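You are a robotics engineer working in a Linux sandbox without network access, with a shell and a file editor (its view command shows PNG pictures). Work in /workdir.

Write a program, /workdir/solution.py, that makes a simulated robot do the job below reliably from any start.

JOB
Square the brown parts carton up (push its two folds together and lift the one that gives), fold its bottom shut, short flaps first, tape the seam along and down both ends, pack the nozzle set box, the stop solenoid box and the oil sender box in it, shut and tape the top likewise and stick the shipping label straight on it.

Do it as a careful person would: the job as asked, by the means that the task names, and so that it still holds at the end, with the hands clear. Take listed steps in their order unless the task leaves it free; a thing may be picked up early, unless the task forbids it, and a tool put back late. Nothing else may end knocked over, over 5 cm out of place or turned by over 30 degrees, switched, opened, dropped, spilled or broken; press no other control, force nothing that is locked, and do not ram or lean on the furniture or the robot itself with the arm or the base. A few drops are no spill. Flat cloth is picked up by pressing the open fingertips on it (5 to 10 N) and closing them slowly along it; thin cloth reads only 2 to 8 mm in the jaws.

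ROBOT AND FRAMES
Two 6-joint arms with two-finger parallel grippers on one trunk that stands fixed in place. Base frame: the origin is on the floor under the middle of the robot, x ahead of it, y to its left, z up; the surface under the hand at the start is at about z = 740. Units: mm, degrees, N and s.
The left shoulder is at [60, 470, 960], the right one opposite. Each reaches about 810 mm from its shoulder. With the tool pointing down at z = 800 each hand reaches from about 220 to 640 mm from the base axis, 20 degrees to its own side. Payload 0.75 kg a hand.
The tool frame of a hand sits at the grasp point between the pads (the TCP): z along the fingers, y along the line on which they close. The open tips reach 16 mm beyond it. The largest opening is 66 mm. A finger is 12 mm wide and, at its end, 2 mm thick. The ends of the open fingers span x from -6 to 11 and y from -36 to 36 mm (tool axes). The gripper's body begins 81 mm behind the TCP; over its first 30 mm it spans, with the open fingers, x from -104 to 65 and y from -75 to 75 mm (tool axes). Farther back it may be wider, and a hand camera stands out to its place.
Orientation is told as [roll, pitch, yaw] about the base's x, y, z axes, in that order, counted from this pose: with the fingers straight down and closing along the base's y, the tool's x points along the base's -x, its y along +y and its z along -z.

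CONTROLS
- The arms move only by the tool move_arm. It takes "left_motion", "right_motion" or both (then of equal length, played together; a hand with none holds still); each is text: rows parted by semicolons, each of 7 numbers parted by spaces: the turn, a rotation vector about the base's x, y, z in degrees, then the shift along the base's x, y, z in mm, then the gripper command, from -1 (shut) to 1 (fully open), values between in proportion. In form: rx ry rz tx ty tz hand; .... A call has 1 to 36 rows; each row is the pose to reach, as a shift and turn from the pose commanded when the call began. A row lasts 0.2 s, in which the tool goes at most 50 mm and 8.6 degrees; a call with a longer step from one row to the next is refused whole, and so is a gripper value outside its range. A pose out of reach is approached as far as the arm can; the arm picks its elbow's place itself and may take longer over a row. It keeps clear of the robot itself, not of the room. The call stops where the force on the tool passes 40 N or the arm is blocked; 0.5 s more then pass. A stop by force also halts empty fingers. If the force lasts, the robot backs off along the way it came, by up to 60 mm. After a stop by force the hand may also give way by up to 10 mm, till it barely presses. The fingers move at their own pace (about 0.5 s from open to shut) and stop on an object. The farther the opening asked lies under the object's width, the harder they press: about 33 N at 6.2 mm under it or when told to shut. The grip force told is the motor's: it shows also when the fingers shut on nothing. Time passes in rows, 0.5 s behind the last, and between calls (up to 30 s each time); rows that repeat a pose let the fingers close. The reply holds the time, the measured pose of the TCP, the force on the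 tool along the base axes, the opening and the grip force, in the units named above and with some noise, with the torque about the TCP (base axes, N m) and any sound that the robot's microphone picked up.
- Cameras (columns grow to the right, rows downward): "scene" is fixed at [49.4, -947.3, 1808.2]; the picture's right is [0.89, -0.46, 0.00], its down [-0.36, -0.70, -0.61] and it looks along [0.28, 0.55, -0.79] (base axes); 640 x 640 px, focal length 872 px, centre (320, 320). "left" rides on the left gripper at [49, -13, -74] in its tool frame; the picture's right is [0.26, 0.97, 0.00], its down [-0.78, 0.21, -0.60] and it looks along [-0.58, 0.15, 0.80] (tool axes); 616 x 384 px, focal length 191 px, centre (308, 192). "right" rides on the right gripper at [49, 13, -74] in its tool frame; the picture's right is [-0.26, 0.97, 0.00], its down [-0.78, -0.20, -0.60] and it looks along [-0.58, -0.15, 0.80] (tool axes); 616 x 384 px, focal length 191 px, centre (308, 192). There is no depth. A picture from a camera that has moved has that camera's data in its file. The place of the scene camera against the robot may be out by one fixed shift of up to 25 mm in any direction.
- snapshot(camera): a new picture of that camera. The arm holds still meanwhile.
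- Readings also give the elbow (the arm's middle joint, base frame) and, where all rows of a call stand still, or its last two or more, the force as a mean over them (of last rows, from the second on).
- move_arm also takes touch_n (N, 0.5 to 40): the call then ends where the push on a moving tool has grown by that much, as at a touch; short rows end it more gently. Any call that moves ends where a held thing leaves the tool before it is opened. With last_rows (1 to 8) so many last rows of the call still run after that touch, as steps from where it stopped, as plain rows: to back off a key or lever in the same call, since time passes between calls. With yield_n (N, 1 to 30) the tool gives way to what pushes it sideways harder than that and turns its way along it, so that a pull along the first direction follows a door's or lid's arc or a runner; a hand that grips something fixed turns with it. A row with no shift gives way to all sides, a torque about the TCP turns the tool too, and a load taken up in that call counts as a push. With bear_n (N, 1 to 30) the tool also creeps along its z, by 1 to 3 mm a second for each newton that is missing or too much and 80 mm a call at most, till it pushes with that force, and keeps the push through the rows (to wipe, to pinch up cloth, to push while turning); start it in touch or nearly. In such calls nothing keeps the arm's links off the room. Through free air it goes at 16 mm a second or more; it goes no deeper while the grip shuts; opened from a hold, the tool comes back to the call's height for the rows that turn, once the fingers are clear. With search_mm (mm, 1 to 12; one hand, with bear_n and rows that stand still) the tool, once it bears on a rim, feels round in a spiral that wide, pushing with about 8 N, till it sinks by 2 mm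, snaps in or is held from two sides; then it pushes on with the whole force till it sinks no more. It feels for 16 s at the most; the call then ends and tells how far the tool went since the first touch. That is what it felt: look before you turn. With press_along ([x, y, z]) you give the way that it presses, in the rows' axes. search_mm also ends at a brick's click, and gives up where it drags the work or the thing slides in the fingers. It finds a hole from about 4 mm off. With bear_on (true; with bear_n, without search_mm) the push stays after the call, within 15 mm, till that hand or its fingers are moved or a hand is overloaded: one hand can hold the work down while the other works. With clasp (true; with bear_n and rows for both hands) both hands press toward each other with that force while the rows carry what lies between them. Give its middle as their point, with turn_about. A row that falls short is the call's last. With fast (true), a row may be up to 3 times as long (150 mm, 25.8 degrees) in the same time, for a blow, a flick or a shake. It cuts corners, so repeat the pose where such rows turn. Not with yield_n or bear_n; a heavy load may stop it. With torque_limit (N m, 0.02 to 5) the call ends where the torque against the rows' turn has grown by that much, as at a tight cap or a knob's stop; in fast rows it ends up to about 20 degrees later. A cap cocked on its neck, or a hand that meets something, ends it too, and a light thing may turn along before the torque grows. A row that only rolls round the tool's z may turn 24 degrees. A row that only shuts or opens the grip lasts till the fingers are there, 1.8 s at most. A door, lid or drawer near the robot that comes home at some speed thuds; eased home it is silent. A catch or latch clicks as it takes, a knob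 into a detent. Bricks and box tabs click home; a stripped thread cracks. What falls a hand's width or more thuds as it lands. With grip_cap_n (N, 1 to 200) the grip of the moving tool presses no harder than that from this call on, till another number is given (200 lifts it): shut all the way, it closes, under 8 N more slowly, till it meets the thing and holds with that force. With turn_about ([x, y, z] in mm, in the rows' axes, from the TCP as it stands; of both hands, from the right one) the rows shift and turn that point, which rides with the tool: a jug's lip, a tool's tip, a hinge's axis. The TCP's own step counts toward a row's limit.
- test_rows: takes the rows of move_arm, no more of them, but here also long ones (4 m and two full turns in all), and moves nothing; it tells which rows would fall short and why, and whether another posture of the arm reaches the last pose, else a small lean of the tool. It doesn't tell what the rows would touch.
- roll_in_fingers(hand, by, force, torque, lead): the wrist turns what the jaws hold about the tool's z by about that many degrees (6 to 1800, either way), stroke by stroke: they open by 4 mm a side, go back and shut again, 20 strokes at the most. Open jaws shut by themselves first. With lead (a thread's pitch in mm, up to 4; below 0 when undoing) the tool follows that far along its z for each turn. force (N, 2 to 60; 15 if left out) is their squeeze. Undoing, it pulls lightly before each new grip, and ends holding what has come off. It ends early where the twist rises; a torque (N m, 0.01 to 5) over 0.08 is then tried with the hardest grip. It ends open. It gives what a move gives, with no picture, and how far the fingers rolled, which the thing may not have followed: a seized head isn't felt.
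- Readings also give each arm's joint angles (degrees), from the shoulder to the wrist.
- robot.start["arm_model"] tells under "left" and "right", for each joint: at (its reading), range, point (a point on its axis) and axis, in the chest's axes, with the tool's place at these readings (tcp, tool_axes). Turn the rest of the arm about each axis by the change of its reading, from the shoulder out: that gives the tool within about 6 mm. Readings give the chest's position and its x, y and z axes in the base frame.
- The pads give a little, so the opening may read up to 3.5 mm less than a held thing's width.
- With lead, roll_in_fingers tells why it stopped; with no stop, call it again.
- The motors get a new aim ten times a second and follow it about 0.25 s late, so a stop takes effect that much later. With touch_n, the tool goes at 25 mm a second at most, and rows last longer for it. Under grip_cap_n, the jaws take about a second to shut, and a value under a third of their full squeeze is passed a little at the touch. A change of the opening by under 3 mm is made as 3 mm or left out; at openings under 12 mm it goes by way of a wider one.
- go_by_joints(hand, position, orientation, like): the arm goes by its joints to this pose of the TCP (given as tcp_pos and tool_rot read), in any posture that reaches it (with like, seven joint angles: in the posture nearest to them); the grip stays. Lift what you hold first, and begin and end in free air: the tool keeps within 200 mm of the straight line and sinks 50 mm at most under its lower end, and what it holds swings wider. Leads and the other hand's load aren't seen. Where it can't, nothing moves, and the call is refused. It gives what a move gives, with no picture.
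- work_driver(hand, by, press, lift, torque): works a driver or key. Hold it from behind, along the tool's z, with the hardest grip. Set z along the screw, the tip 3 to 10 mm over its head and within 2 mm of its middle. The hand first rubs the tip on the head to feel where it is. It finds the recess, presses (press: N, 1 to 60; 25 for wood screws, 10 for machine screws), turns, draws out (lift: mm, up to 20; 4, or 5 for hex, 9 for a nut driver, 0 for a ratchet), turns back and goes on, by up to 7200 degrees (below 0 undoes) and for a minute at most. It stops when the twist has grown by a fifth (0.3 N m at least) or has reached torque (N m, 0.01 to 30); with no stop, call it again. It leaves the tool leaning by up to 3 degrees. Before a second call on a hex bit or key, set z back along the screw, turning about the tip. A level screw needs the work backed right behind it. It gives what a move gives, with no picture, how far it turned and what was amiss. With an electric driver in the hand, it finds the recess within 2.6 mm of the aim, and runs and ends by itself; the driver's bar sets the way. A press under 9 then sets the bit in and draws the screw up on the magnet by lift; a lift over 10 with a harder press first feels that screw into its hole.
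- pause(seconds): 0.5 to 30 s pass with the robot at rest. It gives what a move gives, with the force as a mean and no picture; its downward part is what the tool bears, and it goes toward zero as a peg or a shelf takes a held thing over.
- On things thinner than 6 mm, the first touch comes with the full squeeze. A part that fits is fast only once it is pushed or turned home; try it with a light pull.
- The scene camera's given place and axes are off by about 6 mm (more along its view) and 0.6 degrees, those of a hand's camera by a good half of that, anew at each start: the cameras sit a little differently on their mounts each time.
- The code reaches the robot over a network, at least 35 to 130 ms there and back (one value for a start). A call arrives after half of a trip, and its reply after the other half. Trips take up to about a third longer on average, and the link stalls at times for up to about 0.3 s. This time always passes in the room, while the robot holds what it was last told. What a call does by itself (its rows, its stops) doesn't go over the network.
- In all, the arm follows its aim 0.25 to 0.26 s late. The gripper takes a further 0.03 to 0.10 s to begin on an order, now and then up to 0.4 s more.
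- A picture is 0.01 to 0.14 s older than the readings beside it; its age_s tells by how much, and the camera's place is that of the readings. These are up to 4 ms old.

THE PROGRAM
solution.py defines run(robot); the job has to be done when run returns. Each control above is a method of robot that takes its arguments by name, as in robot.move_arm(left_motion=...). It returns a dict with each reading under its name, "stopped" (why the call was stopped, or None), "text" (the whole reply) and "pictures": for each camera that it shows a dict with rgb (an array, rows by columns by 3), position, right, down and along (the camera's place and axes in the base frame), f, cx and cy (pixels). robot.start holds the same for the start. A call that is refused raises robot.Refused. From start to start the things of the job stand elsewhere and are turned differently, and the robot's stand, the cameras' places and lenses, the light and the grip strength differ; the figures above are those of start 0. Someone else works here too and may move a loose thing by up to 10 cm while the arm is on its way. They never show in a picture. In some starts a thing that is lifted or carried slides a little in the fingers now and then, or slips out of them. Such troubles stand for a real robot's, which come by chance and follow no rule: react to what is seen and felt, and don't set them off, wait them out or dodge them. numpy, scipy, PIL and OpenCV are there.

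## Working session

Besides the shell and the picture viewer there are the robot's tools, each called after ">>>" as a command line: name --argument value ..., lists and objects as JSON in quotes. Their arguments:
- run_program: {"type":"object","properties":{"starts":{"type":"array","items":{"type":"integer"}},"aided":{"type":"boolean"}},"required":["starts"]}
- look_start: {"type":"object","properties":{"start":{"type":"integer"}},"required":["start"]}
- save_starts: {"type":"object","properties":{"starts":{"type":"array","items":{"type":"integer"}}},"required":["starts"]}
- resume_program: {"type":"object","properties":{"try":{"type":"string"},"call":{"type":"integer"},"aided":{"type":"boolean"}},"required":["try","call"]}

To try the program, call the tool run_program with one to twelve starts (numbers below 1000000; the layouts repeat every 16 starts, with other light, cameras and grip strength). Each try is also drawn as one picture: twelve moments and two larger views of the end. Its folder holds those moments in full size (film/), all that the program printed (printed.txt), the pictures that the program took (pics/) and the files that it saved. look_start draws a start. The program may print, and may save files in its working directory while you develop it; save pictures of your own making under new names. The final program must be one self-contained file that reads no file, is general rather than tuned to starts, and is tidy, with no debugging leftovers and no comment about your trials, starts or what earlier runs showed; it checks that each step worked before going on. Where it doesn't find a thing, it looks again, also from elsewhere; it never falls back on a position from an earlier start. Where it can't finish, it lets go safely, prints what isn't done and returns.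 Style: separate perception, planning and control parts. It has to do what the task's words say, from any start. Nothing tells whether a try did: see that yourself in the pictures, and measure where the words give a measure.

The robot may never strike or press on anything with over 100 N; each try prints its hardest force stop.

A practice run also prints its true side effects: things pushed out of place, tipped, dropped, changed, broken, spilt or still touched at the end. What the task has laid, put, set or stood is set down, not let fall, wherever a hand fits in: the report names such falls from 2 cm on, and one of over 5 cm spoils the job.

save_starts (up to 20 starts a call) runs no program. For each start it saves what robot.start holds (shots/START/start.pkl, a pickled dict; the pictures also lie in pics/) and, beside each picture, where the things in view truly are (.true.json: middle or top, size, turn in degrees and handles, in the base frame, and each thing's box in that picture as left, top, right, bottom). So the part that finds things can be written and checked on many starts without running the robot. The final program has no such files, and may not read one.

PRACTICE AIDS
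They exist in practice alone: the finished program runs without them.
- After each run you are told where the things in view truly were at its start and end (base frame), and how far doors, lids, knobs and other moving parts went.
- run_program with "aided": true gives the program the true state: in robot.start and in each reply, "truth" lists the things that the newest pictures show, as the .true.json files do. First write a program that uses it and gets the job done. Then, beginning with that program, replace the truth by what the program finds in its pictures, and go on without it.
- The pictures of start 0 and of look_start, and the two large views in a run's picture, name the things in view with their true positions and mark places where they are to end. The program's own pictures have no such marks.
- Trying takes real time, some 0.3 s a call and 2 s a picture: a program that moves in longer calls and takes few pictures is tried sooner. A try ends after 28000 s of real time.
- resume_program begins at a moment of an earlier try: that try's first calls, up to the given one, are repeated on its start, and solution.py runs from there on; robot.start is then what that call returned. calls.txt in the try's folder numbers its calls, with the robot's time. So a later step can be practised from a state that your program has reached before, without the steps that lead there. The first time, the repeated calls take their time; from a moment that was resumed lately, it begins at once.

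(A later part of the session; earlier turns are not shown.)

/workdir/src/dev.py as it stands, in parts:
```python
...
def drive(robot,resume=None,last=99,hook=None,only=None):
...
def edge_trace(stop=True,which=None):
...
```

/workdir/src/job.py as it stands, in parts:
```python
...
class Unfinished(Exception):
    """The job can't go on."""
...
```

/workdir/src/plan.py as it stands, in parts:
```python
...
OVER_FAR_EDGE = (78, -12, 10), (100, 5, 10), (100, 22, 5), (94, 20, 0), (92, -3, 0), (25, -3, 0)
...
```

```bash
cd /workdir; sed -n 316,462p src/job.py
```

```text
    worker.hop(**{hand: lifted(pose, 70) for hand, pose in poses.items()})
    worker.confirm(CARTON, *HANDS)
    move(free=True, **{hand: lifted(pose, 10) for hand, pose in poses.items()})
    move(step=4, dwell=1, **{hand: lifted(pose, -5) for hand, pose in poses.items()})
    low, level = (worker.rig.arms[hand].p[2] - pose[0][2] for hand, pose in poses.items())
    level += height
    move(left=fold_stop(carton, -110, low + 1), right=fold_lifter(carton, 0, -10, level), free=True)
    worker.rig.settle(1.0, right=fold_lifter(carton, 0, -4, level))
    move(left=[fold_stop(carton, -93, low), fold_stop(carton, -93, low - 6)], step=4)
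    move(right=[fold_lifter(carton, *step, level) for step in ((2, 4), (9, 11), (15, 15), (23, 10), (36, -1))], step=4)
    if -worker.right.lag() @ carton.x > 10 or worker.right.force @ carton.x > 14:
        move(right=[fold_lifter(carton, angle, -2, level) for angle in (25, 12, 2)], step=8)
        raise Mishap("the fold doesn't give")


def take_fold(worker, carton, angle):
    """Brings the hands to the folds of a carton that is partly open."""
    worker.hop(left=fold_stop(carton, -115, 70), right=fold_lifter(carton, angle, -25, 40))
    worker.rig.move(left=[fold_stop(carton, -112, 10), fold_stop(carton, -100, 0)],
                    right=[fold_lifter(carton, angle, -18, -3), fold_lifter(carton, angle, 0, -3)], step=8)


def overbend(worker, carton, angle):
    """Leans the opening carton well past square, since card springs back."""
    move = worker.rig.move
    move(right=[fold_lifter(carton, a, -1, 3) for a in np.linspace(angle, 92, 7)[1:]], step=8)
    move(right=[fold_lifter(carton, 92, -1, 1, 3), top_presser(carton, 92, 7)], swing=3, dwell=1)
    move(left=[fold_stop(carton, -114, 25), fold_stop(carton, -170, worker.clear_level - TABLE)], free=True)
    move(right=[top_presser(carton, a, 7) for a in (100, 112, 124, 132, 137)], step=8, dwell=15)
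    move(right=[top_presser(carton, *step) for step in ((128, 3), (114, 0), (102, -6), (96, -50))], step=8, free=True)


def see_tube(worker, *places):
    """Finds the carton as it lies on the table, however far it is open."""
    guesses = [vec(*place[:3], angle) for place in places for angle in (3, 30, 60, 90)]
    worker.tube = worker.look((*places[0][:2], TABLE + 70), lambda pictures: find_tube(pictures, guesses))
    if worker.tube is None:
        worker.tube = vec(*worker.locate(CARTON), 0)
    worker.poses[CARTON] = worker.tube[:3]


def square_carton(worker):
    for attempt in attempts("the carton doesn't open", 9):
        angle = 0 if worker.tube is None else worker.tube[3]
        if angle < 12:
            slide_flat_carton(worker)
        carton = on_bench(worker.poses[CARTON])
        with worker.careful():
            if angle < 12:
                crack_open(worker, carton, FOLD_LEVEL + (0, 1.5, -1.5)[attempt % 3])
            else:
                take_fold(worker, carton, angle)
            overbend(worker, carton, 36 if angle < 12 else angle)
        see_tube(worker, worker.poses[CARTON])
        if worker.tube[3] > 85:
            return


# ======================================================================================
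# The job: turning the carton
# ======================================================================================

def stand_upturned(worker):
    """Takes the lying carton by its upper wall and stands it on its top flaps."""
    move, goal, worker.top = worker.rig.move, worker.taping_place, UPTURNED_TOP
    for _ in attempts("the carton doesn't stand bottom up"):
        tube = on_bench(worker.tube)
        with worker.careful():
            worker.hop(right=tube_grip(tube, -25, 80, 38))
            move(right=[tube_grip(tube, -20, 15, 28), tube_grip(tube, -8, 5, 24)], free=True)
            move(right=[tube_grip(tube, 50, -6, 22), tube_grip(tube, 80, -3, 12), tube_grip(tube, 82)], step=15, free=True)
            worker.rig.settle(right=tube_grip(tube, 82))
            move(right=(None, None, 0), dwell=4)
            worker.put_down = functools.partial(worker.lower, "right")
            move(right=upturning_way(tube, goal), step=22, swing=6, free=True)
            move(right=wall_grip(goal, -6), step=5, dwell=1)
            move(right=wall_grip(goal, -2, 36), dwell=2)
            worker.put_down = None
            move(right=wall_grip(goal, 110, 36), step=25, free=True)
        if worker.sees_standing(UPTURNED_TOP, [vec(*goal, *OPEN)]):
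            return
        see_tube(worker, worker.tube)


def see_tipped(worker, guess):
    worker.tipped = worker.look((*guess[:2], TABLE + 100), lambda pictures: find_tipped_carton(pictures, guess))
    return worker.tipped is not None


def tip_over(worker):
    """Clasps the carton by its sides and turns it on to an end, with its open top towards the robot."""
    for _ in attempts("the carton doesn't tip over"):
        bench = on_bench(worker.standing)
        both = functools.partial(worker.both, clasper, bench)
        with worker.careful():
            worker.hop(**{hand: clasper(bench, hand, -58, 230, 105, 0) for hand in HANDS})
            both((-58, 140, 92, 0), free=True)
            worker.rig.settle(**{hand: clasper(bench, hand, -58, 140, 86, 0) for hand in HANDS})
            both((-58, 140, 69, 0), step=4)
            worker.put_down = functools.partial(worker.lower, *HANDS)
            both((-58, 165, 69, 0), step=10)
            both(*((-58 + 73 * k, 165 + 60 * sin(180 * k) + 18 * k, 69, 90 * k) for k in np.linspace(0, 1, 13)[1:]), swing=8)
            both((15, 157, 69, 90), step=4)
            worker.put_down = None
            both((15, 160, 92, 90), step=8, free=True)
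            both((15, 300, 120, 90), free=True)
        if see_tipped(worker, vec(*bench.at(-3, 0)[:2], bench.yaw)):
            return
        worker.see_carton()


def stand_upright(worker):
    """Takes the tipped carton by its upper wall and stands it on its bottom."""
    move, goal = worker.rig.move, worker.packing_place
    for _ in attempts("the carton doesn't stand on its bottom"):
        bench = on_bench(worker.tipped)
        with worker.careful():
            worker.hop(right=end_grip(bench, -40, 55, 30, 50))
            move(right=end_grip(bench, -22, 0, 10, 50), free=True)
            move(right=[end_grip(bench, 20, 0, 5, 50), end_grip(bench, 70, 0, 0, 50)], step=15, free=True)
            worker.rig.settle(right=end_grip(bench, 82, 0, 0, 50))
            move(right=(None, None, 0), dwell=4)
            worker.put_down = functools.partial(worker.lower, "right")
            move(right=righting_way(bench, goal), step=20, swing=5, free=True)
            move(right=upright_grip(goal, -3), step=5, dwell=1)
            move(right=upright_grip(goal, -1, 32), dwell=2)
            worker.put_down = None
            move(right=upright_grip(goal, 125, 32), step=25, free=True)
        if worker.sees_standing(UPRIGHT_TOP, [vec(*goal, *OPEN)]):
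            return
        if not see_tipped(worker, worker.tipped):
            raise Unfinished("the carton has fallen over")


# ======================================================================================
# The job: folding the flaps
# ======================================================================================

def fold_ends(worker):
    """Pushes both short flaps in and creases them against their walls; by those, draws the carton to its place."""
    gap = 29 if worker.top == UPRIGHT_TOP else 0
    pinch = 3 + 0.9 * gap, -30, gap
    for attempt in attempts("the short flaps don't stay folded", 4):
        mouth, goal = worker.mouth, on_bench(worker.taping_place, worker.top)
        with worker.careful():
            worker.hop(**{hand: end_folder(mouth, hand, -16, 88, 6) for hand in HANDS})
            worker.both(end_folder, mouth, (-16, 45, 6), step=15, free=True)
```

```bash
cd /workdir; sed -n 1,330p src/plan.py
```

```text
# ======================================================================================
# Planning: reach and room
# ======================================================================================

HAND_POINTS = filled(HAND_BODY)
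FINGER_POINTS = filled(finger_wedges(0, root=31)[:1])


def facing(bearing, pitch=0.0):
    """The tool pointing down, pitched forward along a bearing."""
    return turn(Z, bearing) @ turn(Y, -pitch) @ TOOL_DOWN


def within_reach(hand, p, R, spare=25.0):
    short = spare - reach_left(hand, p, R)
    return p + max(short, 0) * unit(SHOULDER[hand] + WRIST_TO_TIP * R[:, 2] - p)


def lifted(pose, by):
    return (pose[0] + by * Z, *pose[1:])


def raised(hand, pose, level):
    """The pose brought up to a level, and in towards the shoulder if it would be out of reach there."""
    p, R = vec(*pose[0][:2], max(level, pose[0][2])), pose[1]
    wrist = p - WRIST_TO_TIP * R[:, 2] - SHOULDER[hand]
    spare = math.sqrt((UPPER_ARM + FOREARM - 15) ** 2 - wrist[2] ** 2) - norm(wrist[:2])
    return (p + min(spare, 0) * unit(wrist * (1, 1, 0)), *pose[1:])


def strain(hand, pose):
    """Zero for a pose that the arm takes with ease; grows towards and beyond its limits."""
    q = easy_joints(hand, *pose[:2])
    beyond = np.maximum(JOINT_RANGE[:, 0] + 12 - q, q - JOINT_RANGE[:, 1] + 12).clip(0).sum()
    reach = reach_left(hand, *pose[:2])
    return max(0.0, 25 - reach, 25 - 3 * reach) + 2 * beyond + max(0.0, 15 - abs(q[4]))


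def hand_points(pose):
    finger = FINGER_POINTS + Y * pose[2] / 2
    return placed(np.vstack([HAND_POINTS, finger, finger * (1, -1, 1)]), *pose[:2])


class Obstacle(Frame):
    """An upright block that stands on the table, widened all round by a radius."""

    def __init__(self, pose, xs, ys, top, radius=0.0):
        super().__init__((*pose[:2], 0), pose[2])
        self.low, self.high, self.top, self.radius = vec(xs[0], ys[0]), vec(xs[1], ys[1]), top, radius

    def distance(self, points):
        local = self.local(points)
        aside = np.maximum(self.low - local[:, :2], local[:, :2] - self.high)
        aside = np.hypot(*aside.clip(0).T) + aside.max(axis=1).clip(None, 0) - self.radius
        above = local[:, 2] - self.top
        return float((np.hypot(aside.clip(0), above.clip(0)) + np.maximum(aside, above).clip(None, 0)).min())


ROBOT_STAND = Obstacle((0, 0, 0), (-300, 180), (-900, 900), 820)
BACK_OF_BENCH = Obstacle((0, 0, 0), (690, 1500), (-900, 900), 1100)


def obstacles_of(name, pose):
    if name in BOXES:
        _, length, width, height = BOXES[name]
        return [Obstacle(pose, (-length / 2, length / 2), (-width / 2, width / 2), TABLE + height)]
    if name == GUN:
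        return [Obstacle(pose, (-153, -15), (-32, -3), 786), Obstacle(pose, (37, 37), (7, 7), 797, 55),
                Obstacle(pose, (70, 142), (-52, -30), 797, 14)]
    if name == LABEL:
        return [Obstacle(pose, (-27, 93), (-59, 59), 820), Obstacle(pose, (-51, 0), (-32, 32), 820)]
    return [Obstacle(pose, (-99, 241), (-122, 122), TABLE + 12)]


def room_of(poses, *names):
    return [ROBOT_STAND, BACK_OF_BENCH] + [part for name in names for part in obstacles_of(name, poses[name])]


def crowding(points, room, margin=15.0):
    return sum(max(0.0, margin - obstacle.distance(points)) for obstacle in room)


def cheapest(options, *costs):
    """The option with the least sum of costs, and that sum. Later costs are reckoned only where they may matter."""
    best = None, np.inf
    for total, option in sorted(((costs[0](option), option) for option in options), key=lambda pair: pair[0]):
        for cost in costs[1:]:
            total += cost(option) if total < best[1] else 0
        if total < best[1]:
            best = option, total
    return best


def product(*ranges):
    return list(itertools.product(*ranges))


def on_bench(pose, z=TABLE):
    return Frame((*pose[:2], z), pose[2])


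# ======================================================================================
# Planning: looking
# ======================================================================================

def viewpoint(hand, target, bearing, pitch, distance):
    """A pose from which the hand's camera sees the target clear of the fingers."""
    R = facing(bearing, pitch)
    p = vec(*target) - R @ (vec(49, 0, -90) + distance * vec(-sin(13), 0, cos(13)))
    return within_reach(hand, p, R), R, FULL_OPENING


# For each hand: the target's x and y, the bearing, the pitch and the distance.
SURVEY = [((330, 200, 0, 0, 440), (330, -330, 0, 0, 440)),
          ((540, 150, 0, 18, 470), (520, -380, 0, 15, 450)),
          ((400, 100, 45, 10, 400), (420, -380, -50, 10, 400)),
          ((430, 20, -45, 15, 420), (420, -170, 45, 15, 420)),
          ((400, -30, -90, 20, 420), (400, -220, 90, 20, 400)),
          ((420, -100, -75, 42, 520), (420, -120, 70, 40, 500))]


REST = {"left": (vec(300, 330, 1010), TOOL_DOWN, FULL_OPENING), "right": (vec(300, -400, 1010), TOOL_DOWN, FULL_OPENING)}


def survey_poses(variant=0):
    return [{hand: viewpoint(hand, (x + 25 * variant, y, TABLE), bearing, pitch, distance + 30 * variant)
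             for hand, (x, y, bearing, pitch, distance) in zip(HANDS, pair)} for pair in SURVEY]


def side_views(target, variant=0, skew=0.0):
    """Both hands look at a target from their own sides, the right one from further ahead by `skew`."""
    bearing, pitch, distance = ((65, 30, 400), (40, 30, 400), (85, 42, 430))[variant % 3]
    bearings = dict(left=-bearing, right=min(115, bearing + skew))
    return {hand: viewpoint(hand, target - MIRROR[hand] * 30 * Y, bearings[hand], pitch, distance) for hand in HANDS}


# ======================================================================================
# Planning: squaring the carton
# ======================================================================================

FOLD_LEVEL = 7.8


def fold_stop(carton, u, z, tilt=20.0):
    """The shut left fingertips beside the fold that stays down, given by their front and their lowest edge."""
    R = tool_axes(carton.x * sin(tilt) - Z * cos(tilt), carton.y)
    return carton.at(u - 2.3 * cos(tilt), 0, z + 8.4 * sin(tilt)), R, 0


def astride_fold(carton, tilt):
    return tool_axes(-carton.x * sin(tilt) - Z * cos(tilt), Z * sin(tilt) - carton.x * cos(tilt))


def fold_lifter(carton, angle, squeeze, z, tilt=25.0):
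    """The open right hand with its lower fingertip on the fold that gives, once that has risen to an angle."""
    R = astride_fold(carton, tilt)
    tip = carton.at(100 + 140 * cos(angle) - squeeze, 0, z + 140 * sin(angle) + 2 * sin(tilt))
    return tip + R[:, 1] * FULL_OPENING / 2, R, FULL_OPENING


def top_presser(carton, angle, press):
    """From there the hand leans over, so that its other fingertip bears on the upper wall instead."""
    R = astride_fold(carton, -9)
    return carton.at(36 + 140 * cos(angle), 0, 7.5 + 140 * sin(angle) - press) - R[:, 1] * FULL_OPENING / 2, R, FULL_OPENING


def tube_grip(carton, depth, rise=0.0, pitch=0.0, opening=FULL_OPENING):
    """The right hand level along the lying carton, astride its upper wall, `depth` past the flap's edge."""
    return carton.at(15, depth - 122, 145 + rise), turn(carton.x, -pitch) @ tool_axes(carton.y, -Z), opening


def wall_grip(pose, lift, opening=0.0):
    """That same grip once the carton stands on the edges of its top flaps."""
    return on_bench(pose, UPTURNED_TOP).at(-15, -HALF_WIDTH, FLAP - HALF_CARD - 82 + lift), facing(pose[2]), opening


def upturning_way(tube, goal):
    return [tube_grip(tube, 82, 55, 0, 0), tube_grip(tube, 96, 125, 35, 0), tube_grip(tube, 125, 120, 75, 0),
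            raised("right", wall_grip(goal, 55), 0), wall_grip(goal, 15)]


def squaring_poses(carton):
    return [("left", fold_stop(carton, -113, 0)), ("left", fold_stop(carton, -95, 0)),
            ("right", fold_lifter(carton, 0, -12, 0)), ("right", fold_lifter(carton, 45, -25, 0)),
            ("right", top_presser(carton, 135, 5)), ("right", tube_grip(carton, 82)), ("right", tube_grip(carton, -12, 3, 24))]


FLAT_POINTS = filled(FLAT_SOLIDS)
LEANING_POINTS = np.array([(-104 - k, v, k) for k in range(0, 101, 12) for v in range(-122, 123, 15)], float)


def flat_way(start, end, count):
    """Poses of the flat carton as it is slid and turned about its middle."""
    a, b = (on_bench(pose).at(71, 0) for pose in (start, end))
    middles = [Frame(a + (b - a) * share, start[2] + wrap(end[2] - start[2]) * share)
               for share in np.linspace(0, 1, count + 1)[1:]]
    return [vec(*middle.at(-71, 0)[:2], middle.yaw) for middle in middles]


def sliding_stroke(start, end, room):
    """Ways for the shut hands, on opposite spots of the flat carton, that take it towards a pose; and where it gets to.

    The left hand stays out of it while it can't reach."""
    def ways(spot, pitch, spread=1):
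        u, v = 140 * spread * cos(spot), 95 * spread * sin(spot)
        return dict(left=[(on_bench(pose).at(71 + u, v, 10), facing(-60, pitch), 0) for pose in poses],
                    right=[(on_bench(pose).at(71 - u, -v, 10), facing(20), 0) for pose in poses])

    def awkwardness(option):
        left, right = ways(*option).values()
        return 0.3 * option[1] + sum(0.1 * abs(wrap(heading(a[0] - b[0]) - 105)) + strain("left", a) + strain("right", b)
                                     for a, b in zip(left, right))

    def tightness(option):
        return 7 * crowding(np.vstack([hand_points(pose) for way in ways(*option).values() for pose in way]), room, 10)

    poses = [start, *flat_way(start, end, 4 * math.ceil(abs(wrap(end[2] - start[2])) / 55 + 1e-6))[:4]]
    best = ways(*cheapest(product(range(0, 360, 15), (25, 35, 45)), awkwardness, tightness)[0])
    if max(strain("left", pose) for pose in best["left"]) > 15:
        best = dict(right=ways(0, 0, 0)["right"])
    return best, poses[-1]


def squaring_space(start, end):
    return np.vstack([*(on_bench(pose).place(FLAT_POINTS) for pose in flat_way(start, end, 4)),
                      on_bench(end).place(LEANING_POINTS),
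                      *(hand_points(pose) for _, pose in squaring_poses(on_bench(end)))])


def in_the_way(name, pose, space, margin=10.0):
    return any(part.distance(space) < margin for part in obstacles_of(name, pose))


def squaring_place(poses):
    """Where the flat carton is best squared: the feeder stays, the boxes and the gun can be moved aside."""
    def clearing(place):
        space = squaring_space(start, place)
        return crowding(space, room_of(poses, LABEL), 20) + 12 * in_the_way(GUN, poses[GUN], space, 16) \
            + sum(5 * in_the_way(name, poses[name], space, 12) for name in BOXES)

    start = tuple(poses[CARTON])
    places = [start] + product(range(355, 440, 15), range(-220, 26, 12), range(-114, -49, 8))
    return vec(*cheapest(places, lambda v: 0.1 * abs(v[0] - 400) + 0.5 * abs(v[2] + 90) + 0.02 * abs(v[1] - start[1]),
                         lambda v: 6 * (v != start) + sum(strain(*pose) for pose in squaring_poses(on_bench(v))),
                         clearing)[0])


# ======================================================================================
# Planning: moving the boxes
# ======================================================================================

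Hold = collections.namedtuple("Hold", "hand flip pitch roll offset")
ROLLS = (0, -9, 9, -18, 18)


def box_grip(name, pose, hold, back=0.0, lift=0.0, opening=FULL_OPENING):
    """The hand astride a box, or `back` from there along the fingers."""
    width, height = BOXES[name][2:]
    R = turn(Z, pose[2] + hold.flip) @ turn(X, hold.roll) @ facing(0, hold.pitch)
    along = hold.offset * np.sign(cos(hold.flip))
    return on_bench(pose).at(along, 0, height - 0.4 * width + lift) - back * R[:, 2], R, opening


def box_points(name, pose, lift=0.0):
    return filled([box_model(name)(pose)[0][1]]) + lift * Z


def grip_cost(name, pose, hold, room):
    grips = [box_grip(name, pose, hold, back) for back in (0, 40, 85)]
    cost = strain(hold.hand, grips[0]) + strain(hold.hand, grips[1]) / 2
    if cost > 90:
        return 4 * cost
    points = np.vstack([hand_points(grip) for grip in grips])
    return cost + 7 * crowding(points, room, 10) + 3 * max(0.0, TABLE + 4 - points[:, 2].min())


def holds_for(name, pose, room, hand):
    """For each way round, the best hold on a box, with its cost."""
    def skew(hold):
        twist = abs(wrap(hold.flip, 180))
        span = width / (cos(twist) * cos(hold.roll)) + 12 * sin(twist)
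        return 0.15 * abs(hold.pitch) + 0.7 * abs(hold.roll) + 0.2 * abs(hold.offset) + 0.5 * twist + 4 * max(0.0, span - 55)

    length, width = BOXES[name][1:3]
    leans = product((0, -14, 14, -27, 27), range(-45, 46, 15), ROLLS, (0, -length / 5, length / 5))
    return [cheapest([Hold(hand, flip + twist, *rest) for twist, *rest in leans], skew,
                     lambda hold: grip_cost(name, pose, hold, room)) for flip in (0, 180)]


def carrying_places(name, start, end, hold):
    """Poses of a box from start to end, turning the way that the wrist can."""
    joints = [inverse_kinematics(hold.hand, *box_grip(name, pose, hold._replace(roll=0))[:2]) for pose in (start, end)]
    twist = np.diff([MIRROR[hold.hand] * (q[0] - q[5]) for q in joints])[0]
    change = vec(*(end - start)[:2], twist + wrap(end[2] - start[2] - twist))
    return [start + change * share for share in np.linspace(0, 1, 9)]


def plan_carry(name, start, room, spot_cost):
    """A hold and a spot for a box: what costs least of taking it, carrying it, setting it down and having it there.

    A box that the left hand can't get at is brought to it by the right one."""
    def way_strain(hold, spot):
        places = carrying_places(name, start, vec(*spot), hold)
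        return max(strain(hold.hand, box_grip(name, place, hold._replace(roll=0), lift=22)) for place in places)

    @functools.lru_cache(None)
    def cost_there(spot):
        tight = 4 * crowding(box_points(name, spot), room, 22)
        return tight + (100 if tight > 100 else spot_cost(spot) if hand == "left" else packing_hold(name, spot, room)[1])

    holds = {hand: holds_for(name, start, room, hand) for hand in HANDS}
    hand = min(HANDS, key=lambda hand: min(cost for _, cost in holds[hand]) + 25 * (hand == "right"))
    spots = product(range(280, 581, 30), range(-120, 361, 30), range(-180, 180, 45))
    (hold, _), spot = cheapest(product(holds[hand], spots),
                               lambda o: o[0][1] + 0.02 * norm(start[:2] - o[1][:2]) + 0.02 * abs(wrap(start[2] - o[1][2])),
                               lambda o: way_strain(o[0][0], o[1]),
                               lambda o: grip_cost(name, o[1], o[0][0]._replace(roll=0), room),
                               lambda o: cost_there(o[1]))[0]
    return hold, vec(*spot)


def carrying_way(name, start, end, hold, room):
    """Hand poses from the lift to above the spot, as low as the room allows."""
    places = carrying_places(name, start, end, hold)
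    for lift in (22, 65, 100, 205):
        way = [box_grip(name, place, hold._replace(roll=0), lift=lift, opening=0) for place in places]
        points = [box_points(name, place, lift) for place in places] + [hand_points(pose) for pose in way]
        if all(obstacle.distance(np.vstack(points)) > 8 for obstacle in room[2:]):
```

```bash
cd /workdir; sed -n 330,581p src/plan.py; cat src/things.py
```

```text
        if all(obstacle.distance(np.vstack(points)) > 8 for obstacle in room[2:]):
            break
    return [raised(hold.hand, pose, 0) for pose in way]


def parking_cost(name, space, room):
    """A spot has to be clear of a space, and is the better the more easily the box can be packed from there."""
    def cost(spot):
        overlap = max(0.0, 15 - obstacles_of(name, spot)[0].distance(space))
        return 6 * overlap + 0.5 * (200 if overlap > 10 else min(200, packing_hold(name, spot, room)[1]))
    return cost


# ======================================================================================
# Planning: flaps. `mouth` is the frame on top of the walls, its x along the seam and away from the robot.
# ======================================================================================

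def end_folder(mouth, hand, inside, height, opening):
    """A hand across its end of the carton, with the inner finger that far inside the wall."""
    side = MIRROR[hand]
    p = mouth.at(side * (HALF_LENGTH - inside + opening / 2), side * 22, height)
    return p, facing(mouth.yaw + side * 90, 12), opening


def side_folder(mouth, hand, inside, height, tilt=22.0, opening=50.0):
    """A hand on its own side of the carton, with both fingertips along the long flap."""
    side = MIRROR[hand]
    return mouth.at(0, side * (inside - HALF_WIDTH), height), facing(mouth.yaw - side * 90, -tilt), opening


def seam_holder(mouth, along, height):
    """The left hand from the near end, a fingertip on each long flap."""
    return mouth.at(along, 0, height), facing(mouth.yaw, 40), 60


def edge_holder(mouth, aside, height, tilt=55.0):
    """The left hand from its side, pressing on the flap beside the tape."""
    return mouth.at(30, aside, height), facing(mouth.yaw - 90, tilt), 40


# ======================================================================================
# Planning: the tape gun
# ======================================================================================

# Ways for the roller: along the seam, above the carton's top, and the gun's lean. They run through the card, since
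# the gun is springy in the hand. The press is eased before an edge, or the roller would jump and cut the tape.
OVER_FAR_EDGE = (78, -12, 10), (100, 5, 10), (100, 22, 5), (94, 20, 0), (92, -3, 0), (25, -3, 0)
ALONG_NEAR_HALF = (32, -8, -50), (15, -8, -50), (-5, -16, -50), (-30, -20, -50), (-92, -19, -50)
ROUND_NEAR_EDGE = (-108, -7, -50), (-119, 3, -52), (-126, 2, -56), (-127, -4, -58)
DOWN_NEAR_END = (-112, -5, -58), (-94, -10, -58), (-94, -23, -58), (-94, -26, -44), (-98, -32, -32), (-135, -44, -24)


def gun_grip(pose, back=0.0, lift=0.0, opening=50.0):
    R = facing(pose[2], 34)
    return on_bench(pose, GUN_LEVEL + lift).place(GUN_GRIP) + (TIP - back) * R[:, 2], R, opening


def handy(pose):
    """The gun's pose, turned about its handle just enough that the wrist never straightens on the way down to it."""
    def turned(angle):
        about = Frame(on_bench(pose).place(GUN_GRIP), pose[2] + angle)
        return vec(*about.place(-GUN_GRIP)[:2], about.yaw)

    def awkwardness(angle):
        joints = np.abs([inverse_kinematics("right", *gun_grip(turned(angle), lift=lift)[:2]) for lift in range(-10, 121, 10)])
        return 10 * max(0.0, 7 - joints[:, 4].min()) + 3 * max(0.0, joints[:, 5].max() - 166)

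    return turned(cheapest(range(-16, 17, 2), abs, awkwardness)[0])


def gun_parking(pose, space):
    """The nearest place to the right at which the gun is out of the way."""
    spots = [pose - (0, shift, 0) for shift in range(40, 301, 20)]
    return next((spot for spot in spots if not in_the_way(GUN, spot, space, 35)), spots[-1])


class HeldGun:
    """Poses of the right hand that put the gun's roller somewhere."""

    def __init__(self, slip):
        origin, self.axes = gun_in_hand(slip)
        self.roller = origin + self.axes @ GUN_ROLLER

    def hand_pose(self, roller, axes):
        R = axes @ self.axes.T
        return roller - R @ self.roller, R, 0

    def rolling(self, mouth, along, height, lean, swing=0.0):
        """The roller over the seam, the handle leaning away from the robot by `lean`."""
        return self.hand_pose(mouth.at(along, 0, height),
                              turn(Z, mouth.yaw + swing) @ np.column_stack([-Z, X, -Y]) @ turn(Z, -lean))

    def through_straight_wrist(self, mouth, along, height):
        """Poses that lean the gun towards the robot through the one pose at which the wrist can turn over."""
        def bend(v):
            q = inverse_kinematics("right", *self.rolling(mouth, along, height, *v)[:2])
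            return q[4] * cos(q[3]), q[4] * sin(q[3])

        lean, swing = least_squares(bend, (-45, 0)).x
        return [self.rolling(mouth, along, height, lean + more, swing) for more in (15, 4, -4, -12)]


def gun_showings(mouth):
    """Poses in which the left camera sees the gun's face against the table, and then its edge along the seam."""
    gun = HeldGun(np.zeros(6))
    return [dict(right=gun.hand_pose(vec(616, -251, 864), turn(Z, 35)), left=viewpoint("left", (490, -260, 860), -70, 40, 420)),
            dict(right=gun.rolling(mouth, 95, 75, 0), left=viewpoint("left", mouth.at(105, 0, 130), mouth.yaw - 8, 50, 270))]


def tape_views(mouth):
    """Pairs of poses from which both ends of the carton and its seam are seen."""
    near_end, far_end = mouth.at(-HALF_LENGTH, 0, -40), mouth.at(HALF_LENGTH, 0, -40)
    return [dict(left=viewpoint("left", near_end, -60, 25, 370), right=viewpoint("right", far_end, 95, 35, 260)),
            dict(left=viewpoint("left", near_end, -20, 35, 260), right=viewpoint("right", far_end, 115, 40, 300))]


# ======================================================================================
# Planning: turning the carton over, and packing it
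# ======================================================================================

def clasper(bench, hand, along, height, gap, turned):
    """A shut hand, nearly level, on its own side wall. Both roll together to turn the carton end over end."""
    side = -MIRROR[hand]
    R = tool_axes(-side * bench.y * cos(5) - Z * sin(5), side * bench.x)
    R = turn(R[:, 2], -side * (turned + 12)) @ R
    return bench.at(along, side * gap, height) - 3 * R[:, 0], R, 0


def end_grip(bench, depth, rise=0.0, pitch=0.0, opening=0.0):
    """The right hand astride the upper end wall of the tipped carton, `depth` past the flap's edge."""
    p = bench.at(depth - 118, 0, 2 * HALF_LENGTH + HALF_CARD + rise)
    return p, turn(bench.y, pitch) @ tool_axes(bench.x, -Z), opening


def upright_grip(pose, lift, opening=0.0):
    """That same grip once the carton stands on its bottom."""
    return on_bench(pose, UPRIGHT_TOP).at(HALF_LENGTH, 0, -19 + lift), facing(pose[2] + 90), opening


def righting_way(bench, goal):
    return [end_grip(bench, 82, 45), end_grip(bench, 110, 95, 35), end_grip(bench, 170, 65, 75),
            upright_grip(goal, 55), upright_grip(goal, 15)]


# The boxes lie side by side across the carton. For each: how far along it, and how far the hand leans to get there.
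PLACES = {"nozzle set box": (-57, 22), "stop solenoid box": (53, -22), "oil sender box": (-3, 0)}
PACKING_PITCH = -10


def packing_hold(name, pose, room):
    """The best way for the left hand to take a box such that it fits into the carton with it, and its cost."""
    holds = [Hold("left", *values, BOXES[name][1] / 6) for values in product((0, 180), PACKING_PITCH + vec(0, 7, -7), ROLLS)]
    return cheapest(holds, lambda hold: 0.7 * abs(hold.pitch - PACKING_PITCH) + 0.7 * abs(hold.roll),
                    lambda hold: grip_cost(name, pose, hold, room))


def in_carton(name, mouth, hold, lift, opening=0.0):
    """The last of the way down is along the fingers, which keeps the hand's body off the short flap's edge."""
    along, lean = PLACES[name]
    pose = (*mouth.at(along + sin(lean) * np.clip(lift, 0, 45), 0)[:2], mouth.yaw + 90)
    lift += 4 * HALF_CARD + BOXES[name][2] / 2 * abs(sin(lean))
    return box_grip(name, pose, Hold("left", 0, PACKING_PITCH, lean, hold.offset), lift=lift, opening=opening)


def inside_view(mouth):
    return viewpoint("left", mouth.at(0, 0, -60), mouth.yaw - 90, -8, 330)


def standing_obstacle(pose):
    return Obstacle(pose, (-106, 106), (-140, 140), UPTURNED_TOP)


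# ======================================================================================
# Planning: the label
# ======================================================================================

LabelHold = collections.namedtuple("LabelHold", "tilt swing")
LABEL_ASIDE = 35.0


def label_grip(pose, level, hold, back=0.0, opening=0.0):
    """The left hand nearly level at the label's free end, swung away from the feeder, a finger on each face."""
    fingers = turn(Z, pose[2] + hold.swing) @ vec(0, -cos(hold.tilt), -sin(hold.tilt))
    return on_bench(pose, level).place(LABEL_GRIP) - back * fingers, tool_axes(fingers, -Z), opening


def label_hold(pose):
    """The levellest hold for which the arm has reach and room."""
    def awkwardness(hold):
        grips = [label_grip(pose, LABEL_LEVEL + lift, hold, back, 30) for lift, back in ((0, 0), (0, 30), (20, 60))]
        points = filled([solid for grip in grips for solid in arm_solids("left", *grip)[3:]])
        return sum(strain("left", grip) for grip in grips) + 2 * crowding(points, [ROBOT_STAND], 8)

    holds = [LabelHold(*values) for values in product((8, 14, 20), (15, 8, 25))]
    return cheapest(holds, lambda hold: hold.tilt + 0.7 * abs(hold.swing - 15), awkwardness)[0]


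def label_place(mouth):
    """On the left flap, in line with the seam."""
    return vec(*mouth.at(0, LABEL_ASIDE)[:2], mouth.yaw)


def held_label_views(mouth):
    """From above for its heading, and from the side for its droop."""
    return [viewpoint("right", mouth.at(0, LABEL_ASIDE, 35), mouth.yaw + bearing, pitch, distance)
            for bearing, pitch, distance in ((90, 40, 240), (90, 5, 230), (115, 20, 240), (65, 20, 240))]


def corrected(place, seen):
    """The pose to aim at, given that aiming at `place` has brought a thing to `seen`."""
    wanted = on_bench(place)
    return vec(*wanted.place(on_bench(seen).local(wanted.origin))[:2], place[2] + wrap(place[2] - seen[2]))


def label_rest(hold):
    """How far over the carton the fingertips are when the lower finger meets its edge."""
    return 17 - 26 * sin(hold.tilt)


def label_presser(mouth, along, height, opening):
    return mouth.at(along, LABEL_ASIDE, height), facing(mouth.yaw + 90, 20), opening


# ======================================================================================
# Planning: where the standing carton is worked on
# ======================================================================================

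STANDING_POINTS = filled([block((-106, 106), (-76, 76), (0, 50, 100))])
GUN_POINTS = filled([block((100, 160), (-32, 32), (35, 100)), block((160, 265), (-32, 32), (90, 150))])


def taping_place(poses):
    room = room_of(poses, GUN, LABEL)
    return vec(*cheapest(product(range(352, 363, 5), range(-84, -59, 8), (-20,)), lambda v: abs(v[0] - 362) + 0.2 * abs(v[1] + 68),
                         lambda v: crowding(on_bench(v).place(np.vstack([STANDING_POINTS, GUN_POINTS])), room, 18))[0])


def packing_place(poses):
    def reach(place):
        mouth = on_bench(place, UPRIGHT_TOP)
        packing = [in_carton(name, mouth, Hold("left", 0, 0, 0, BOXES[name][1] / 6), lift) for name in BOXES for lift in (0, 150)]
        return sum(strain("left", pose) for pose in packing) + strain("right", end_folder(mouth, "right", -16, 88, 6))

    room = room_of(poses, GUN, LABEL)
    return vec(*cheapest(product(range(322, 351, 7), range(-60, 11, 10), (-20, -10)), lambda v: 0.2 * abs(v[0] - 350) + 0.1 * v[1],
                         reach, lambda v: 3 * crowding(on_bench(v).place(STANDING_POINTS), room, 25))[0])


def work_space(taping, packing):
    """Points over the part of the table that the carton and the hands around it take up."""
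    return np.vstack([on_bench(taping).place(filled([block((-135, 165), (-200, 110), (0, 40))])),
                      on_bench(packing).place(filled([block((-125, 125), (-100, 165), (0, 40))]))])


# ======================================================================================
# Shapes. A solid is convex and given by its corners; a model maps parameters to (colour, solid) pairs.
# ======================================================================================

TABLE = 740.0
HALF_LENGTH, HALF_WIDTH, HALF_HEIGHT, HALF_CARD, FLAP = 102.0, 71.75, 50.5, 1.75, 71.5
UPRIGHT_TOP = TABLE + 2 * (HALF_HEIGHT + HALF_CARD)
UPTURNED_TOP = UPRIGHT_TOP + FLAP - HALF_CARD
CARTON, GUN, LABEL = "carton", "tape gun", "label"
BOXES = {"nozzle set box": ("yellow", 105, 40, 32), "stop solenoid box": ("green", 85, 50, 45),
         "oil sender box": ("orange", 60, 40, 40)}
GUN_LEVEL, GUN_ROLLER, GUN_ROLL, GUN_GRIP = 769.0, vec(141.5, -52, 0), vec(37, 7, 0), vec(-40, -17.5, 0)
GUN_HANDLE_WIDTH = 24.0
LABEL_LEVEL, LABEL_HALF_LENGTH, LABEL_HALF_WIDTH, LABEL_GRIP = 815.0, 50.0, 31.0, vec(-43, 11, 0)


def block(xs, ys, zs):
    return np.array([(x, y, z) for x in xs for y in ys for z in zs], float)


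def rod(a, b, radius, sides=8):
    axis = unit(b - a)
    across = unit(np.cross(axis, X if abs(axis[0]) < 0.8 else Y))
    angles = np.linspace(0, 2 * np.pi, sides, endpoint=False)[:, None]
    ring = radius * (np.cos(angles) * across + np.sin(angles) * np.cross(axis, across))
    return np.vstack([a + ring, b + ring])


def placed(solid, origin, R):
    return origin + solid @ R.T


def on_table(parts, x, y, yaw, z=0.0):
    R = turn(Z, yaw)
    return [(colour, placed(solid, vec(x, y, z), R)) for colour, solid in parts]


def filled(solids):
    """Points spread through convex solids."""
    clouds = []
    for solid in solids:
        a, b = np.triu_indices(len(solid), 1)
        clouds += [solid] + [solid[a] + share * (solid[b] - solid[a]) for share in (0.25, 0.5, 0.75)]
    points = np.vstack(clouds)
    return points[np.unique(np.round(points / 8), axis=0, return_index=True)[1]]


def finger_wedges(opening, root=19.3):
    """The pointed ends of the fingers, in the tool's axes from the point between the fingertips."""
    wedge = np.vstack([block((-2.3, 8.4), (0, 2), (-0.4,)), block((-11.4, 26.7), (0, root), (-70,))]) + Y * opening / 2
    return [wedge, wedge * (1, -1, 1)]


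def finger_solids(opening):
    finger = np.vstack([block((-5, 11), (-1, 4), (1,)), block((-14, 23), (-1, 28), (-48,)),
                        block((-18, 26), (-1, 42), (-80,))]) + Y * opening / 2
    return [finger, finger * (1, -1, 1)]


HAND_BODY = [block((-35, 25), (-75, 75), (-135, -97)), block((0, 70), (-28, 28), (-150, -92)),
             block((-122, -30), (-25, 25), (-170, -118)), rod(vec(0, 0, -130), vec(0, 0, -230), 42)]


def arm_solids(hand, p, R, opening):
    q = inverse_kinematics(hand, p, R)
    swivel = turn(Z, MIRROR[hand] * q[0]) @ turn(Y, q[1])
    elbow = SHOULDER[hand] + swivel @ vec(sin(ELBOW_BEND), 0, cos(ELBOW_BEND)) * UPPER_ARM
    links = [rod(SHOULDER[hand] - 130 * Z, SHOULDER[hand] + 30 * Z, 75), rod(SHOULDER[hand], elbow, 50),
             rod(elbow - 45 * swivel[:, 1], elbow + 45 * swivel[:, 1], 65), rod(elbow, p - WRIST_TO_TIP * R[:, 2], 45)]
    return links + [placed(solid, p, R) for solid in HAND_BODY + finger_solids(opening)]


def box_model(name):
    colour, length, width, height = BOXES[name]
    parts = [(colour, block((-length / 2, length / 2), (-width / 2, width / 2), (0, height)))]
    return lambda v: on_table(parts, *v, TABLE)


GUN_PARTS = [("blue", block((-153, -23), (-30, -5), (-15, 15))),
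             ("card", rod(GUN_ROLL - 24 * Z, GUN_ROLL + 24 * Z, 54.5, 20)),
             ("card", np.array([(x, y, z) for x, y in ((85, 31), (84, 30), (130, -57)) for z in (-24, 24)], float))]

GUN_PLATE = np.array([(x, y, z) for x, y in ((-39, -34), (142, -52), (147, -45), (70, 26), (-39, 22)) for z in (-29, -26)], float)


def gun_model(v):
    return on_table(GUN_PARTS, *v, GUN_LEVEL)


def gun_in_hand(slip):
    """The gun's origin and axes in the tool's frame. It hangs with its handle against the camera's stalk."""
    axes = from_rotvec(slip[3:]) @ (turn(Y, -38) @ TOOL_DOWN).T
    return slip[:3] - axes @ GUN_GRIP - TIP * Z, axes


def held_gun_model(slip):
    return [(colour, placed(solid, *gun_in_hand(slip))) for colour, solid in GUN_PARTS + [(None, GUN_PLATE)]]


LABEL_SHEET = block((-LABEL_HALF_LENGTH, LABEL_HALF_LENGTH), (-LABEL_HALF_WIDTH, LABEL_HALF_WIDTH), (0,))
FEEDER = block((-27, 93), (-59, 59), (TABLE, LABEL_LEVEL))


def label_model(level):
    """From the label's middle; x points away from its free end."""
    return lambda v: on_table([("white", LABEL_SHEET)], *v, level)


def held_label_model(level, tilt):
    """Pinched at its free end by tilted fingers; v[3] is how far the other end droops."""
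    def model(v):
        ribs = [[((2 * share - 1) * LABEL_HALF_LENGTH, y, (y - LABEL_GRIP[1]) * sin(tilt) - v[3] * share ** 1.5)
                 for y in (-LABEL_HALF_WIDTH, LABEL_HALF_WIDTH)] for share in np.linspace(0, 1, 4)]
        return on_table([("white", np.vstack(strip)) for strip in zip(ribs, ribs[1:])], *v[:3], level)
    return model


FLAT_SOLIDS = [block((-99, 241), (-50, 50), (1, 9)), block((-97, 39), (-118.5, 118.5), (5, 9)),
               block((43, 239), (-122, 122), (8, 11)), block((-97, 99), (-122, 122), (0, 3.5))]


def flat_carton(v):
    """From the middle of the wall that lies underneath; x runs from the fold that stays to the one that lifts."""
    return on_table([("card", solid) for solid in FLAT_SOLIDS], *v, TABLE)


def carton_solids(upper, lower, corner=90.0):
    """Walls and flaps about the carton's middle, z along the tube. Flaps go by their side: +x, -x, +y, -y."""
    slant = vec(cos(corner), sin(corner), 0)
    sides = [(X * HALF_LENGTH, slant, HALF_WIDTH, HALF_HEIGHT - 3.5), (slant * HALF_WIDTH, -X, HALF_LENGTH, HALF_HEIGHT)]
    solids = []
    for i, (middle, along, half, crease) in enumerate(sides):
        for j, sign in enumerate((1, -1)):
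            outward = sign * np.cross(along, Z)
            wall = block((-half, half), (-HALF_CARD, HALF_CARD), (-crease, crease))
            solids.append(placed(wall, sign * middle, np.column_stack([along, outward, Z])))
            for up, angle in ((Z, upper[2 * i + j]), (-Z, lower[2 * i + j])):
                flap = block((3 - half, half - 3), (-HALF_CARD, HALF_CARD), (0, FLAP))
                axes = [along, outward * cos(angle) + up * sin(angle), up * cos(angle) - outward * sin(angle)]
                solids.append(placed(flap, sign * middle + up * crease, np.column_stack(axes)))
    return solids


OPEN, SHUT = (0, 0, 0, 0), (90, 90, 90, 90)


def lying_carton(v):
    """Placed like the flat carton, and opened to the angle v[3]."""
    middle = vec(HALF_WIDTH * cos(v[3]), 0, HALF_CARD + HALF_WIDTH * sin(v[3]))
    solids = [placed(solid, middle, turn(X, 90)) for solid in carton_solids(OPEN, OPEN, v[3])]
    return on_table([("card", solid) for solid in solids], *v[:3], TABLE)


def standing_carton(top):
    """Parameters: the place, the heading of the long side and the angles of the four upper flaps."""
    lower = SHUT if top == UPRIGHT_TOP else OPEN
    return lambda v: on_table([("card", solid) for solid in carton_solids(v[3:7], lower)], *v[:3],
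                              top - HALF_HEIGHT - HALF_CARD)


def tipped_carton(v):
    """On an end wall, with the shut bottom towards its x."""
    solids = [solid @ turn(Y, -90).T for solid in carton_solids(OPEN, SHUT)]
    return on_table([("card", solid) for solid in solids], *v, TABLE + HALF_LENGTH + HALF_CARD)
```

```bash
cd /workdir; ls runs | sort -n | tail -30 | tr '\n' ' '; echo; for r in $(ls runs | grep -E '^(11[5-9]|12[0-8])_' | sort -n); do grep -h EDGE runs/$r/log.txt | sed "s/^/$r /" | cut -c1-330; done | tail -40; cat dev/mk.sh; cat dev/ed.py
```

```text
111_start23 111_start24 111_start25 111_start26 111_start27 111_start28 111_start30 111_start31 112_start26 113_start26 114_start2 115_start27 116_start27 117_start28 118_start20 119_start30 120_start26 121_start26 122_start35 122_start37 122_start41 122_start42 122_start45 122_start47 123_start37 124_start45 125_start45 126_start37 127_start35 128_start30 
116_start27   EDGE -108,-7>-89,-7,9 -119,3>-121,-11,-6R -126,1>-129,-11,-7 -127,-6>-128,-12,-16
116_start27   EDGE -112,-7>-118,-11,-19 -94,-11>-118,-11,-35R -94,-23>-118,-12,-47R -94,-26>-121,-10,-50S -98,-32>-126,-13,-50 -135,-44>-156,-11,-57
117_start28   EDGE -108,-7>-92,-4,8 -119,3>-121,-3,-1 -126,1>-128,-6,-4 -127,-6>-131,-6,-11
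117_start28   EDGE -112,-7>-120,-5,-18 -94,-11>-121,-8,-37R -94,-23>-121,-8,-46R -94,-26>-125,-9,-50S -98,-32>-128,-7,-50 -135,-44>-158,-6,-56
119_start30   EDGE -108,-7>-95,-4,10R -119,3>-130,-9,-5 -126,1>-136,-9,-9 -127,-6>-135,-10,-15
119_start30   EDGE -112,-7>-122,-8,-21 -94,-11>-116,-8,-29R -94,-23>-117,-9,-41 -94,-26>-119,-10,-43S -98,-32>-124,-11,-46 -135,-44>-156,-5,-51
123_start37   EDGE 32,-8[38,8]>37,3,9l-53R 15,-8[23,6]>24,2,9l-54 -5,-16[4,-1]>10,2,9l-57R -30,-20[-21,-5]>-10,-1,9l-59R -92,-19[-84,-5]>-74,0,8l-58RR | 355,-59,-24 true 356,-62,-26 b90 f91 l97 r97
123_start37   EDGE -108,-7[-106,-2]>-96,-2,10l-56R -119,3[-121,-1]>-133,-8,-8l-48 -126,2[-126,0]>-137,-5,-7l-52 -127,-4[-128,-6]>-138,-7,-16l-54 | 355,-59,-24 true  b90 f91 l97 r97
123_start37   EDGE -112,-5[-113,-9]>-123,-5,-17l-54 -94,-10[-101,-15]>-117,-7,-29l-51R -94,-23[-100,-26]>-117,-9,-41l-50 -94,-26[-98,-32]>-119,-9,-43l-37S -98,-32[-101,-35]>-125,-8,-41l-25 -135,-44[-135,-45]>-160,-8,-49l-17 | 355,-59,-24 true 356,-60,-26 b90 f91 l97 r97
124_start45   EDGE 32,-8[38,4]>43,-8,9l-55R 15,-8[22,3]>28,-7,8l-55R -5,-16[5,1]>13,-8,8l-57R -30,-20[-20,-3]>-8,-7,8l-59R -92,-19[-83,-4]>-70,-7,8l-59RR | 355,-64,-21 true 354,-72,-22 b91 f91 l99 r99 w90
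124_start45   EDGE -108,-7[-104,-0]>-93,-10,8l-56 -119,3[-120,3]>-116,-13,3l-53 -126,2[-126,2]>-124,-11,1l-57 -127,-4[-126,-4]>-123,-10,-4l-60 | 355,-64,-21 true 354,-72,-21 b91 f91 l99 r99 w90
124_start45   EDGE -112,-5[-116,-9]>-115,-8,-12l-58 -94,-10[-106,-6]>-109,-10,-11l-57R -94,-23[-104,-10]>-103,-9,-12l-60 -94,-26[-104,-8]>-103,-10,-9l-46 -98,-32[-105,-4]>-103,-9,-6l-34 -135,-44[-126,-14]>-103,-8,-7l-35 | 355,-64,-21 true 366,-75,-20 b91 f91 l99 r99 w90
125_start45   EDGE 32,22[32,22]>32,-14,20l-56 | 355,-64,-21 true 354,-72,-21 b91 f91 l99 r99 w90
125_start45   EDGE 32,-8[38,5]>42,-11,9l-55R 15,-8[23,5]>28,-11,9l-55R -5,-16[5,2]>14,-8,9l-57R -30,-20[-21,-5]>-7,-9,7l-59R -92,-19[-85,-5]>-68,-10,9l-60RR | 355,-64,-21 true 354,-72,-21 b91 f91 l99 r99 w90
125_start45   EDGE -108,-7[-104,-2]>-89,-10,9l-58 -119,3[-120,3]>-118,-15,0l-52R -126,2[-127,1]>-125,-12,-1l-56 -127,-4[-128,-5]>-126,-11,-7l-58 | 355,-64,-21 true 354,-72,-21 b91 f91 l99 r99 w90
125_start45   EDGE -112,-5[-116,-9]>-116,-10,-12l-58R -94,-10[-106,-5]>-109,-11,-12l-56 -94,-23[-104,-9]>-105,-12,-13l-58 -94,-26[-105,-7]>-103,-11,-8l-46 -98,-32[-105,-3]>-104,-11,-6l-34 -135,-44[-126,-13]>-104,-10,-6l-35 | 355,-64,-21 true 366,-74,-21 b91 f91 l99 r99 w90
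126_start37   EDGE 32,22[31,21]>25,0,18l-54 | 355,-59,-24 true 355,-60,-26 b90 f91 l97 r97 w88
126_start37   EDGE 32,-8[37,9]>35,2,10l-52R 15,-8[23,7]>23,-0,10l-54 -5,-16[4,2]>10,-0,10l-56R -30,-20[-20,-4]>-9,-1,10l-59R -92,-19[-84,-4]>-73,-1,9l-58RR | 355,-59,-24 true 355,-60,-26 b90 f91 r97 w88
126_start37   EDGE -108,-7[-105,-0]>-96,-3,9l-55R -119,3[-120,3]>-131,-7,-5l-48 -126,2[-127,1]>-137,-6,-7l-52 -127,-4[-128,-3]>-137,-4,-11l-54 | 355,-59,-24 true 355,-60,-26 b90 f91 r97
126_start37   EDGE -112,-5[-111,-8]>-121,-5,-16l-54 -94,-10[-101,-13]>-118,-8,-28l-50R -94,-23[-100,-24]>-117,-8,-39l-50 -94,-26[-98,-30]>-120,-7,-42l-36S -98,-32[-101,-35]>-124,-10,-41l-25 -135,-44[-133,-45]>-156,-9,-49l-18 | 355,-59,-24 true 355,-60,-26 b90 f91 r97
127_start35   EDGE 100,-40[115,-44]>122,-2,-47l8R 90,-40[108,-44]>121,-2,-49l5 82,-40[101,-43]>121,-2,-50l3 74,-40[95,-44]>120,-2,-52l1SR 74,-33[94,-38]>120,-1,-47l1SR 74,-26[94,-32]>119,-1,-40l1 74,-18[94,-24]>120,-1,-33l1R | 359,-68,-19 true 366,-66,-17 b89 f90 l90 r90 w87
127_start35   EDGE 78,-12[95,-17]>121,-4,-26l1 100,5[106,5]>120,-0,-1l6 100,22[99,18]>99,2,13l7 94,20[95,18]>98,2,13l1 92,-3[91,12]>83,0,11l5R 25,-3[28,13]>20,-4,12l4RR | 359,-68,-19 true 367,-66,-17 b90 f90 l90 r90 w87
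127_start35   EDGE 32,22[32,23]>31,-9,12l-51 | 359,-68,-19 true 367,-66,-17 b90 f90 l90 r90 w87
127_start35   EDGE 32,-8[39,9]>50,-4,10l-55R 15,-8[24,8]>36,-7,11l-55 -5,-16[6,3]>24,-5,11l-58R -30,-20[-19,-1]>2,-5,11l-60R -92,-19[-83,-2]>-61,-6,9l-59RR | 359,-68,-19 true 366,-66,-17 b90 f90 l90 w87
127_start35   EDGE -108,-7[-104,2]>-83,-8,11l-57 -119,3[-120,3]>-116,-19,-4l-50 -126,2[-127,2]>-122,-16,-5l-54 -127,-4[-128,-4]>-123,-16,-11l-56 | 359,-68,-19 true 367,-66,-17 b90 f90 l90 w87
127_start35   EDGE -112,-5[-117,-9]>-112,-18,-16l-56 -94,-10[-108,-14]>-113,-15,-29l-51 -94,-23[-107,-24]>-113,-15,-41l-50 -94,-26[-104,-30]>-115,-16,-45l-36S -98,-32[-106,-35]>-119,-17,-48l-24 -135,-44[-132,-48]>-145,-13,-58l-18 | 359,-68,-19 true 367,-66,-17 b90 f90 l90 w87
128_start30   EDGE 32,22[32,23]>42,-4,16l-57S | 359,-65,-22 true 282,14,4 b89 f91 l104 r99 w90
128_start30   EDGE 32,-8[32,-10]>40,-8,-19l-51 15,-8[22,-2]>31,-7,-10l-52 -5,-16[10,-7]>23,-6,-11l-55 -30,-20[-9,-4]>18,-6,7l-62 -92,-19[-32,-1]>8,-1,30l-70 | 359,-65,-22 true 270,12,1 b89 f90 l100 r99 w87
128_start30   EDGE -108,-7[-103,0]>-81,-38,7l-57 -119,3[-116,8]>-104,-51,7l-55 -126,2[-121,10]>-113,-54,8l-58 -127,-4[-123,9]>-114,-51,7l-61 | 359,-65,-22 true 278,15,3 b89 f90 l100 r99 w87
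128_start30   EDGE -112,-5[-110,-4]>-106,-72,-3l-59 -94,-10[-93,-12]>-90,-74,-10l-58 -94,-23[-90,-18]>-85,-77,-14l-60 -94,-26[-92,-28]>-91,-88,-24l-45 -98,-32[-97,-34]>-98,-92,-28l-32 -135,-44[-125,-42]>-124,-105,-29l-27 | 359,-65,-22 true 278,15,3 b89 f90 l100 r99 w87
#!/bin/bash
# build an experiment: stdin is appended to the libs
cd /workdir; cat src/geo.py src/things.py src/see.py src/plan.py src/ctl.py $(ls src/job.py 2>/dev/null) src/dev.py "$@" - > solution.py; python3 -m py_compile solution.py
def sub(f,a,b,n=1):
    f='/workdir/src/%s.py'%f; s=open(f).read(); assert a in s,(f,a); open(f,'w').write(s.replace(a,b,n))
def cut(f,a,b,new):
    """replace from the start of a up to the start of b"""
    f='/workdir/src/%s.py'%f; s=open(f).read(); i=s.index(a); j=s.index(b,i+1); open(f,'w').write(s[:i]+new+s[j:])
```

```bash
cd /workdir; cat runs/128_start30/log.txt | cut -c1-200 | head -20; dev/mk.sh <<'EOF'
def run(robot):
    edge_trace(True,(OVER_FAR_EDGE[0],(100,-40,10)))
    global tape_near_half
    def tape_near_half(w,gun): raise Unfinished('x')
    drive(robot,resume=('111_start30',5),last=5)
EOF
```

```text
resume (0.19999999999998863, '111_start30', 5)
== ck5 @189 t=337.8 tape_seam
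#193 locate tape 469,-550,18 err -0,2,1
#197 glance tape right 469,-550,17 err -0,2,-0
#214 find_held_gun -1,4,4,0,2,0 
#218 press l lag14 depth14 F17
  SND#220 ['heard: rip']
  SND#221 ['heard: rip']
  SND#223 ['heard: rip']
#225 press l lag14 depth14 F14
  SND#228 ['heard: snap']
  EDGE 32,22[32,23]>42,-4,16l-57S | 359,-65,-22 true 282,14,4 b89 f91 l104 r99 w90
  EDGE 32,-8[32,-10]>40,-8,-19l-51 15,-8[22,-2]>31,-7,-10l-52 -5,-16[10,-7]>23,-6,-11l-55 -30,-20[-9,-4]>18,-6,7l-62 -92,-19[-32,-1]>8,-1,30l-70 | 359,-65,-22 true 270,12,1 b89 f90 l100 r99 w87
  EDGE -108,-7[-103,0]>-81,-38,7l-57 -119,3[-116,8]>-104,-51,7l-55 -126,2[-121,10]>-113,-54,8l-58 -127,-4[-123,9]>-114,-51,7l-61 | 359,-65,-22 true 278,15,3 b89 f90 l100 r99 w87
  EDGE -112,-5[-110,-4]>-106,-72,-3l-59 -94,-10[-93,-12]>-90,-74,-10l-58 -94,-23[-90,-18]>-85,-77,-14l-60 -94,-26[-92,-28]>-91,-88,-24l-45 -98,-32[-97,-34]>-98,-92,-28l-32 -135,-44[-125,-42]>-124,-105
UNFINISHED x
```

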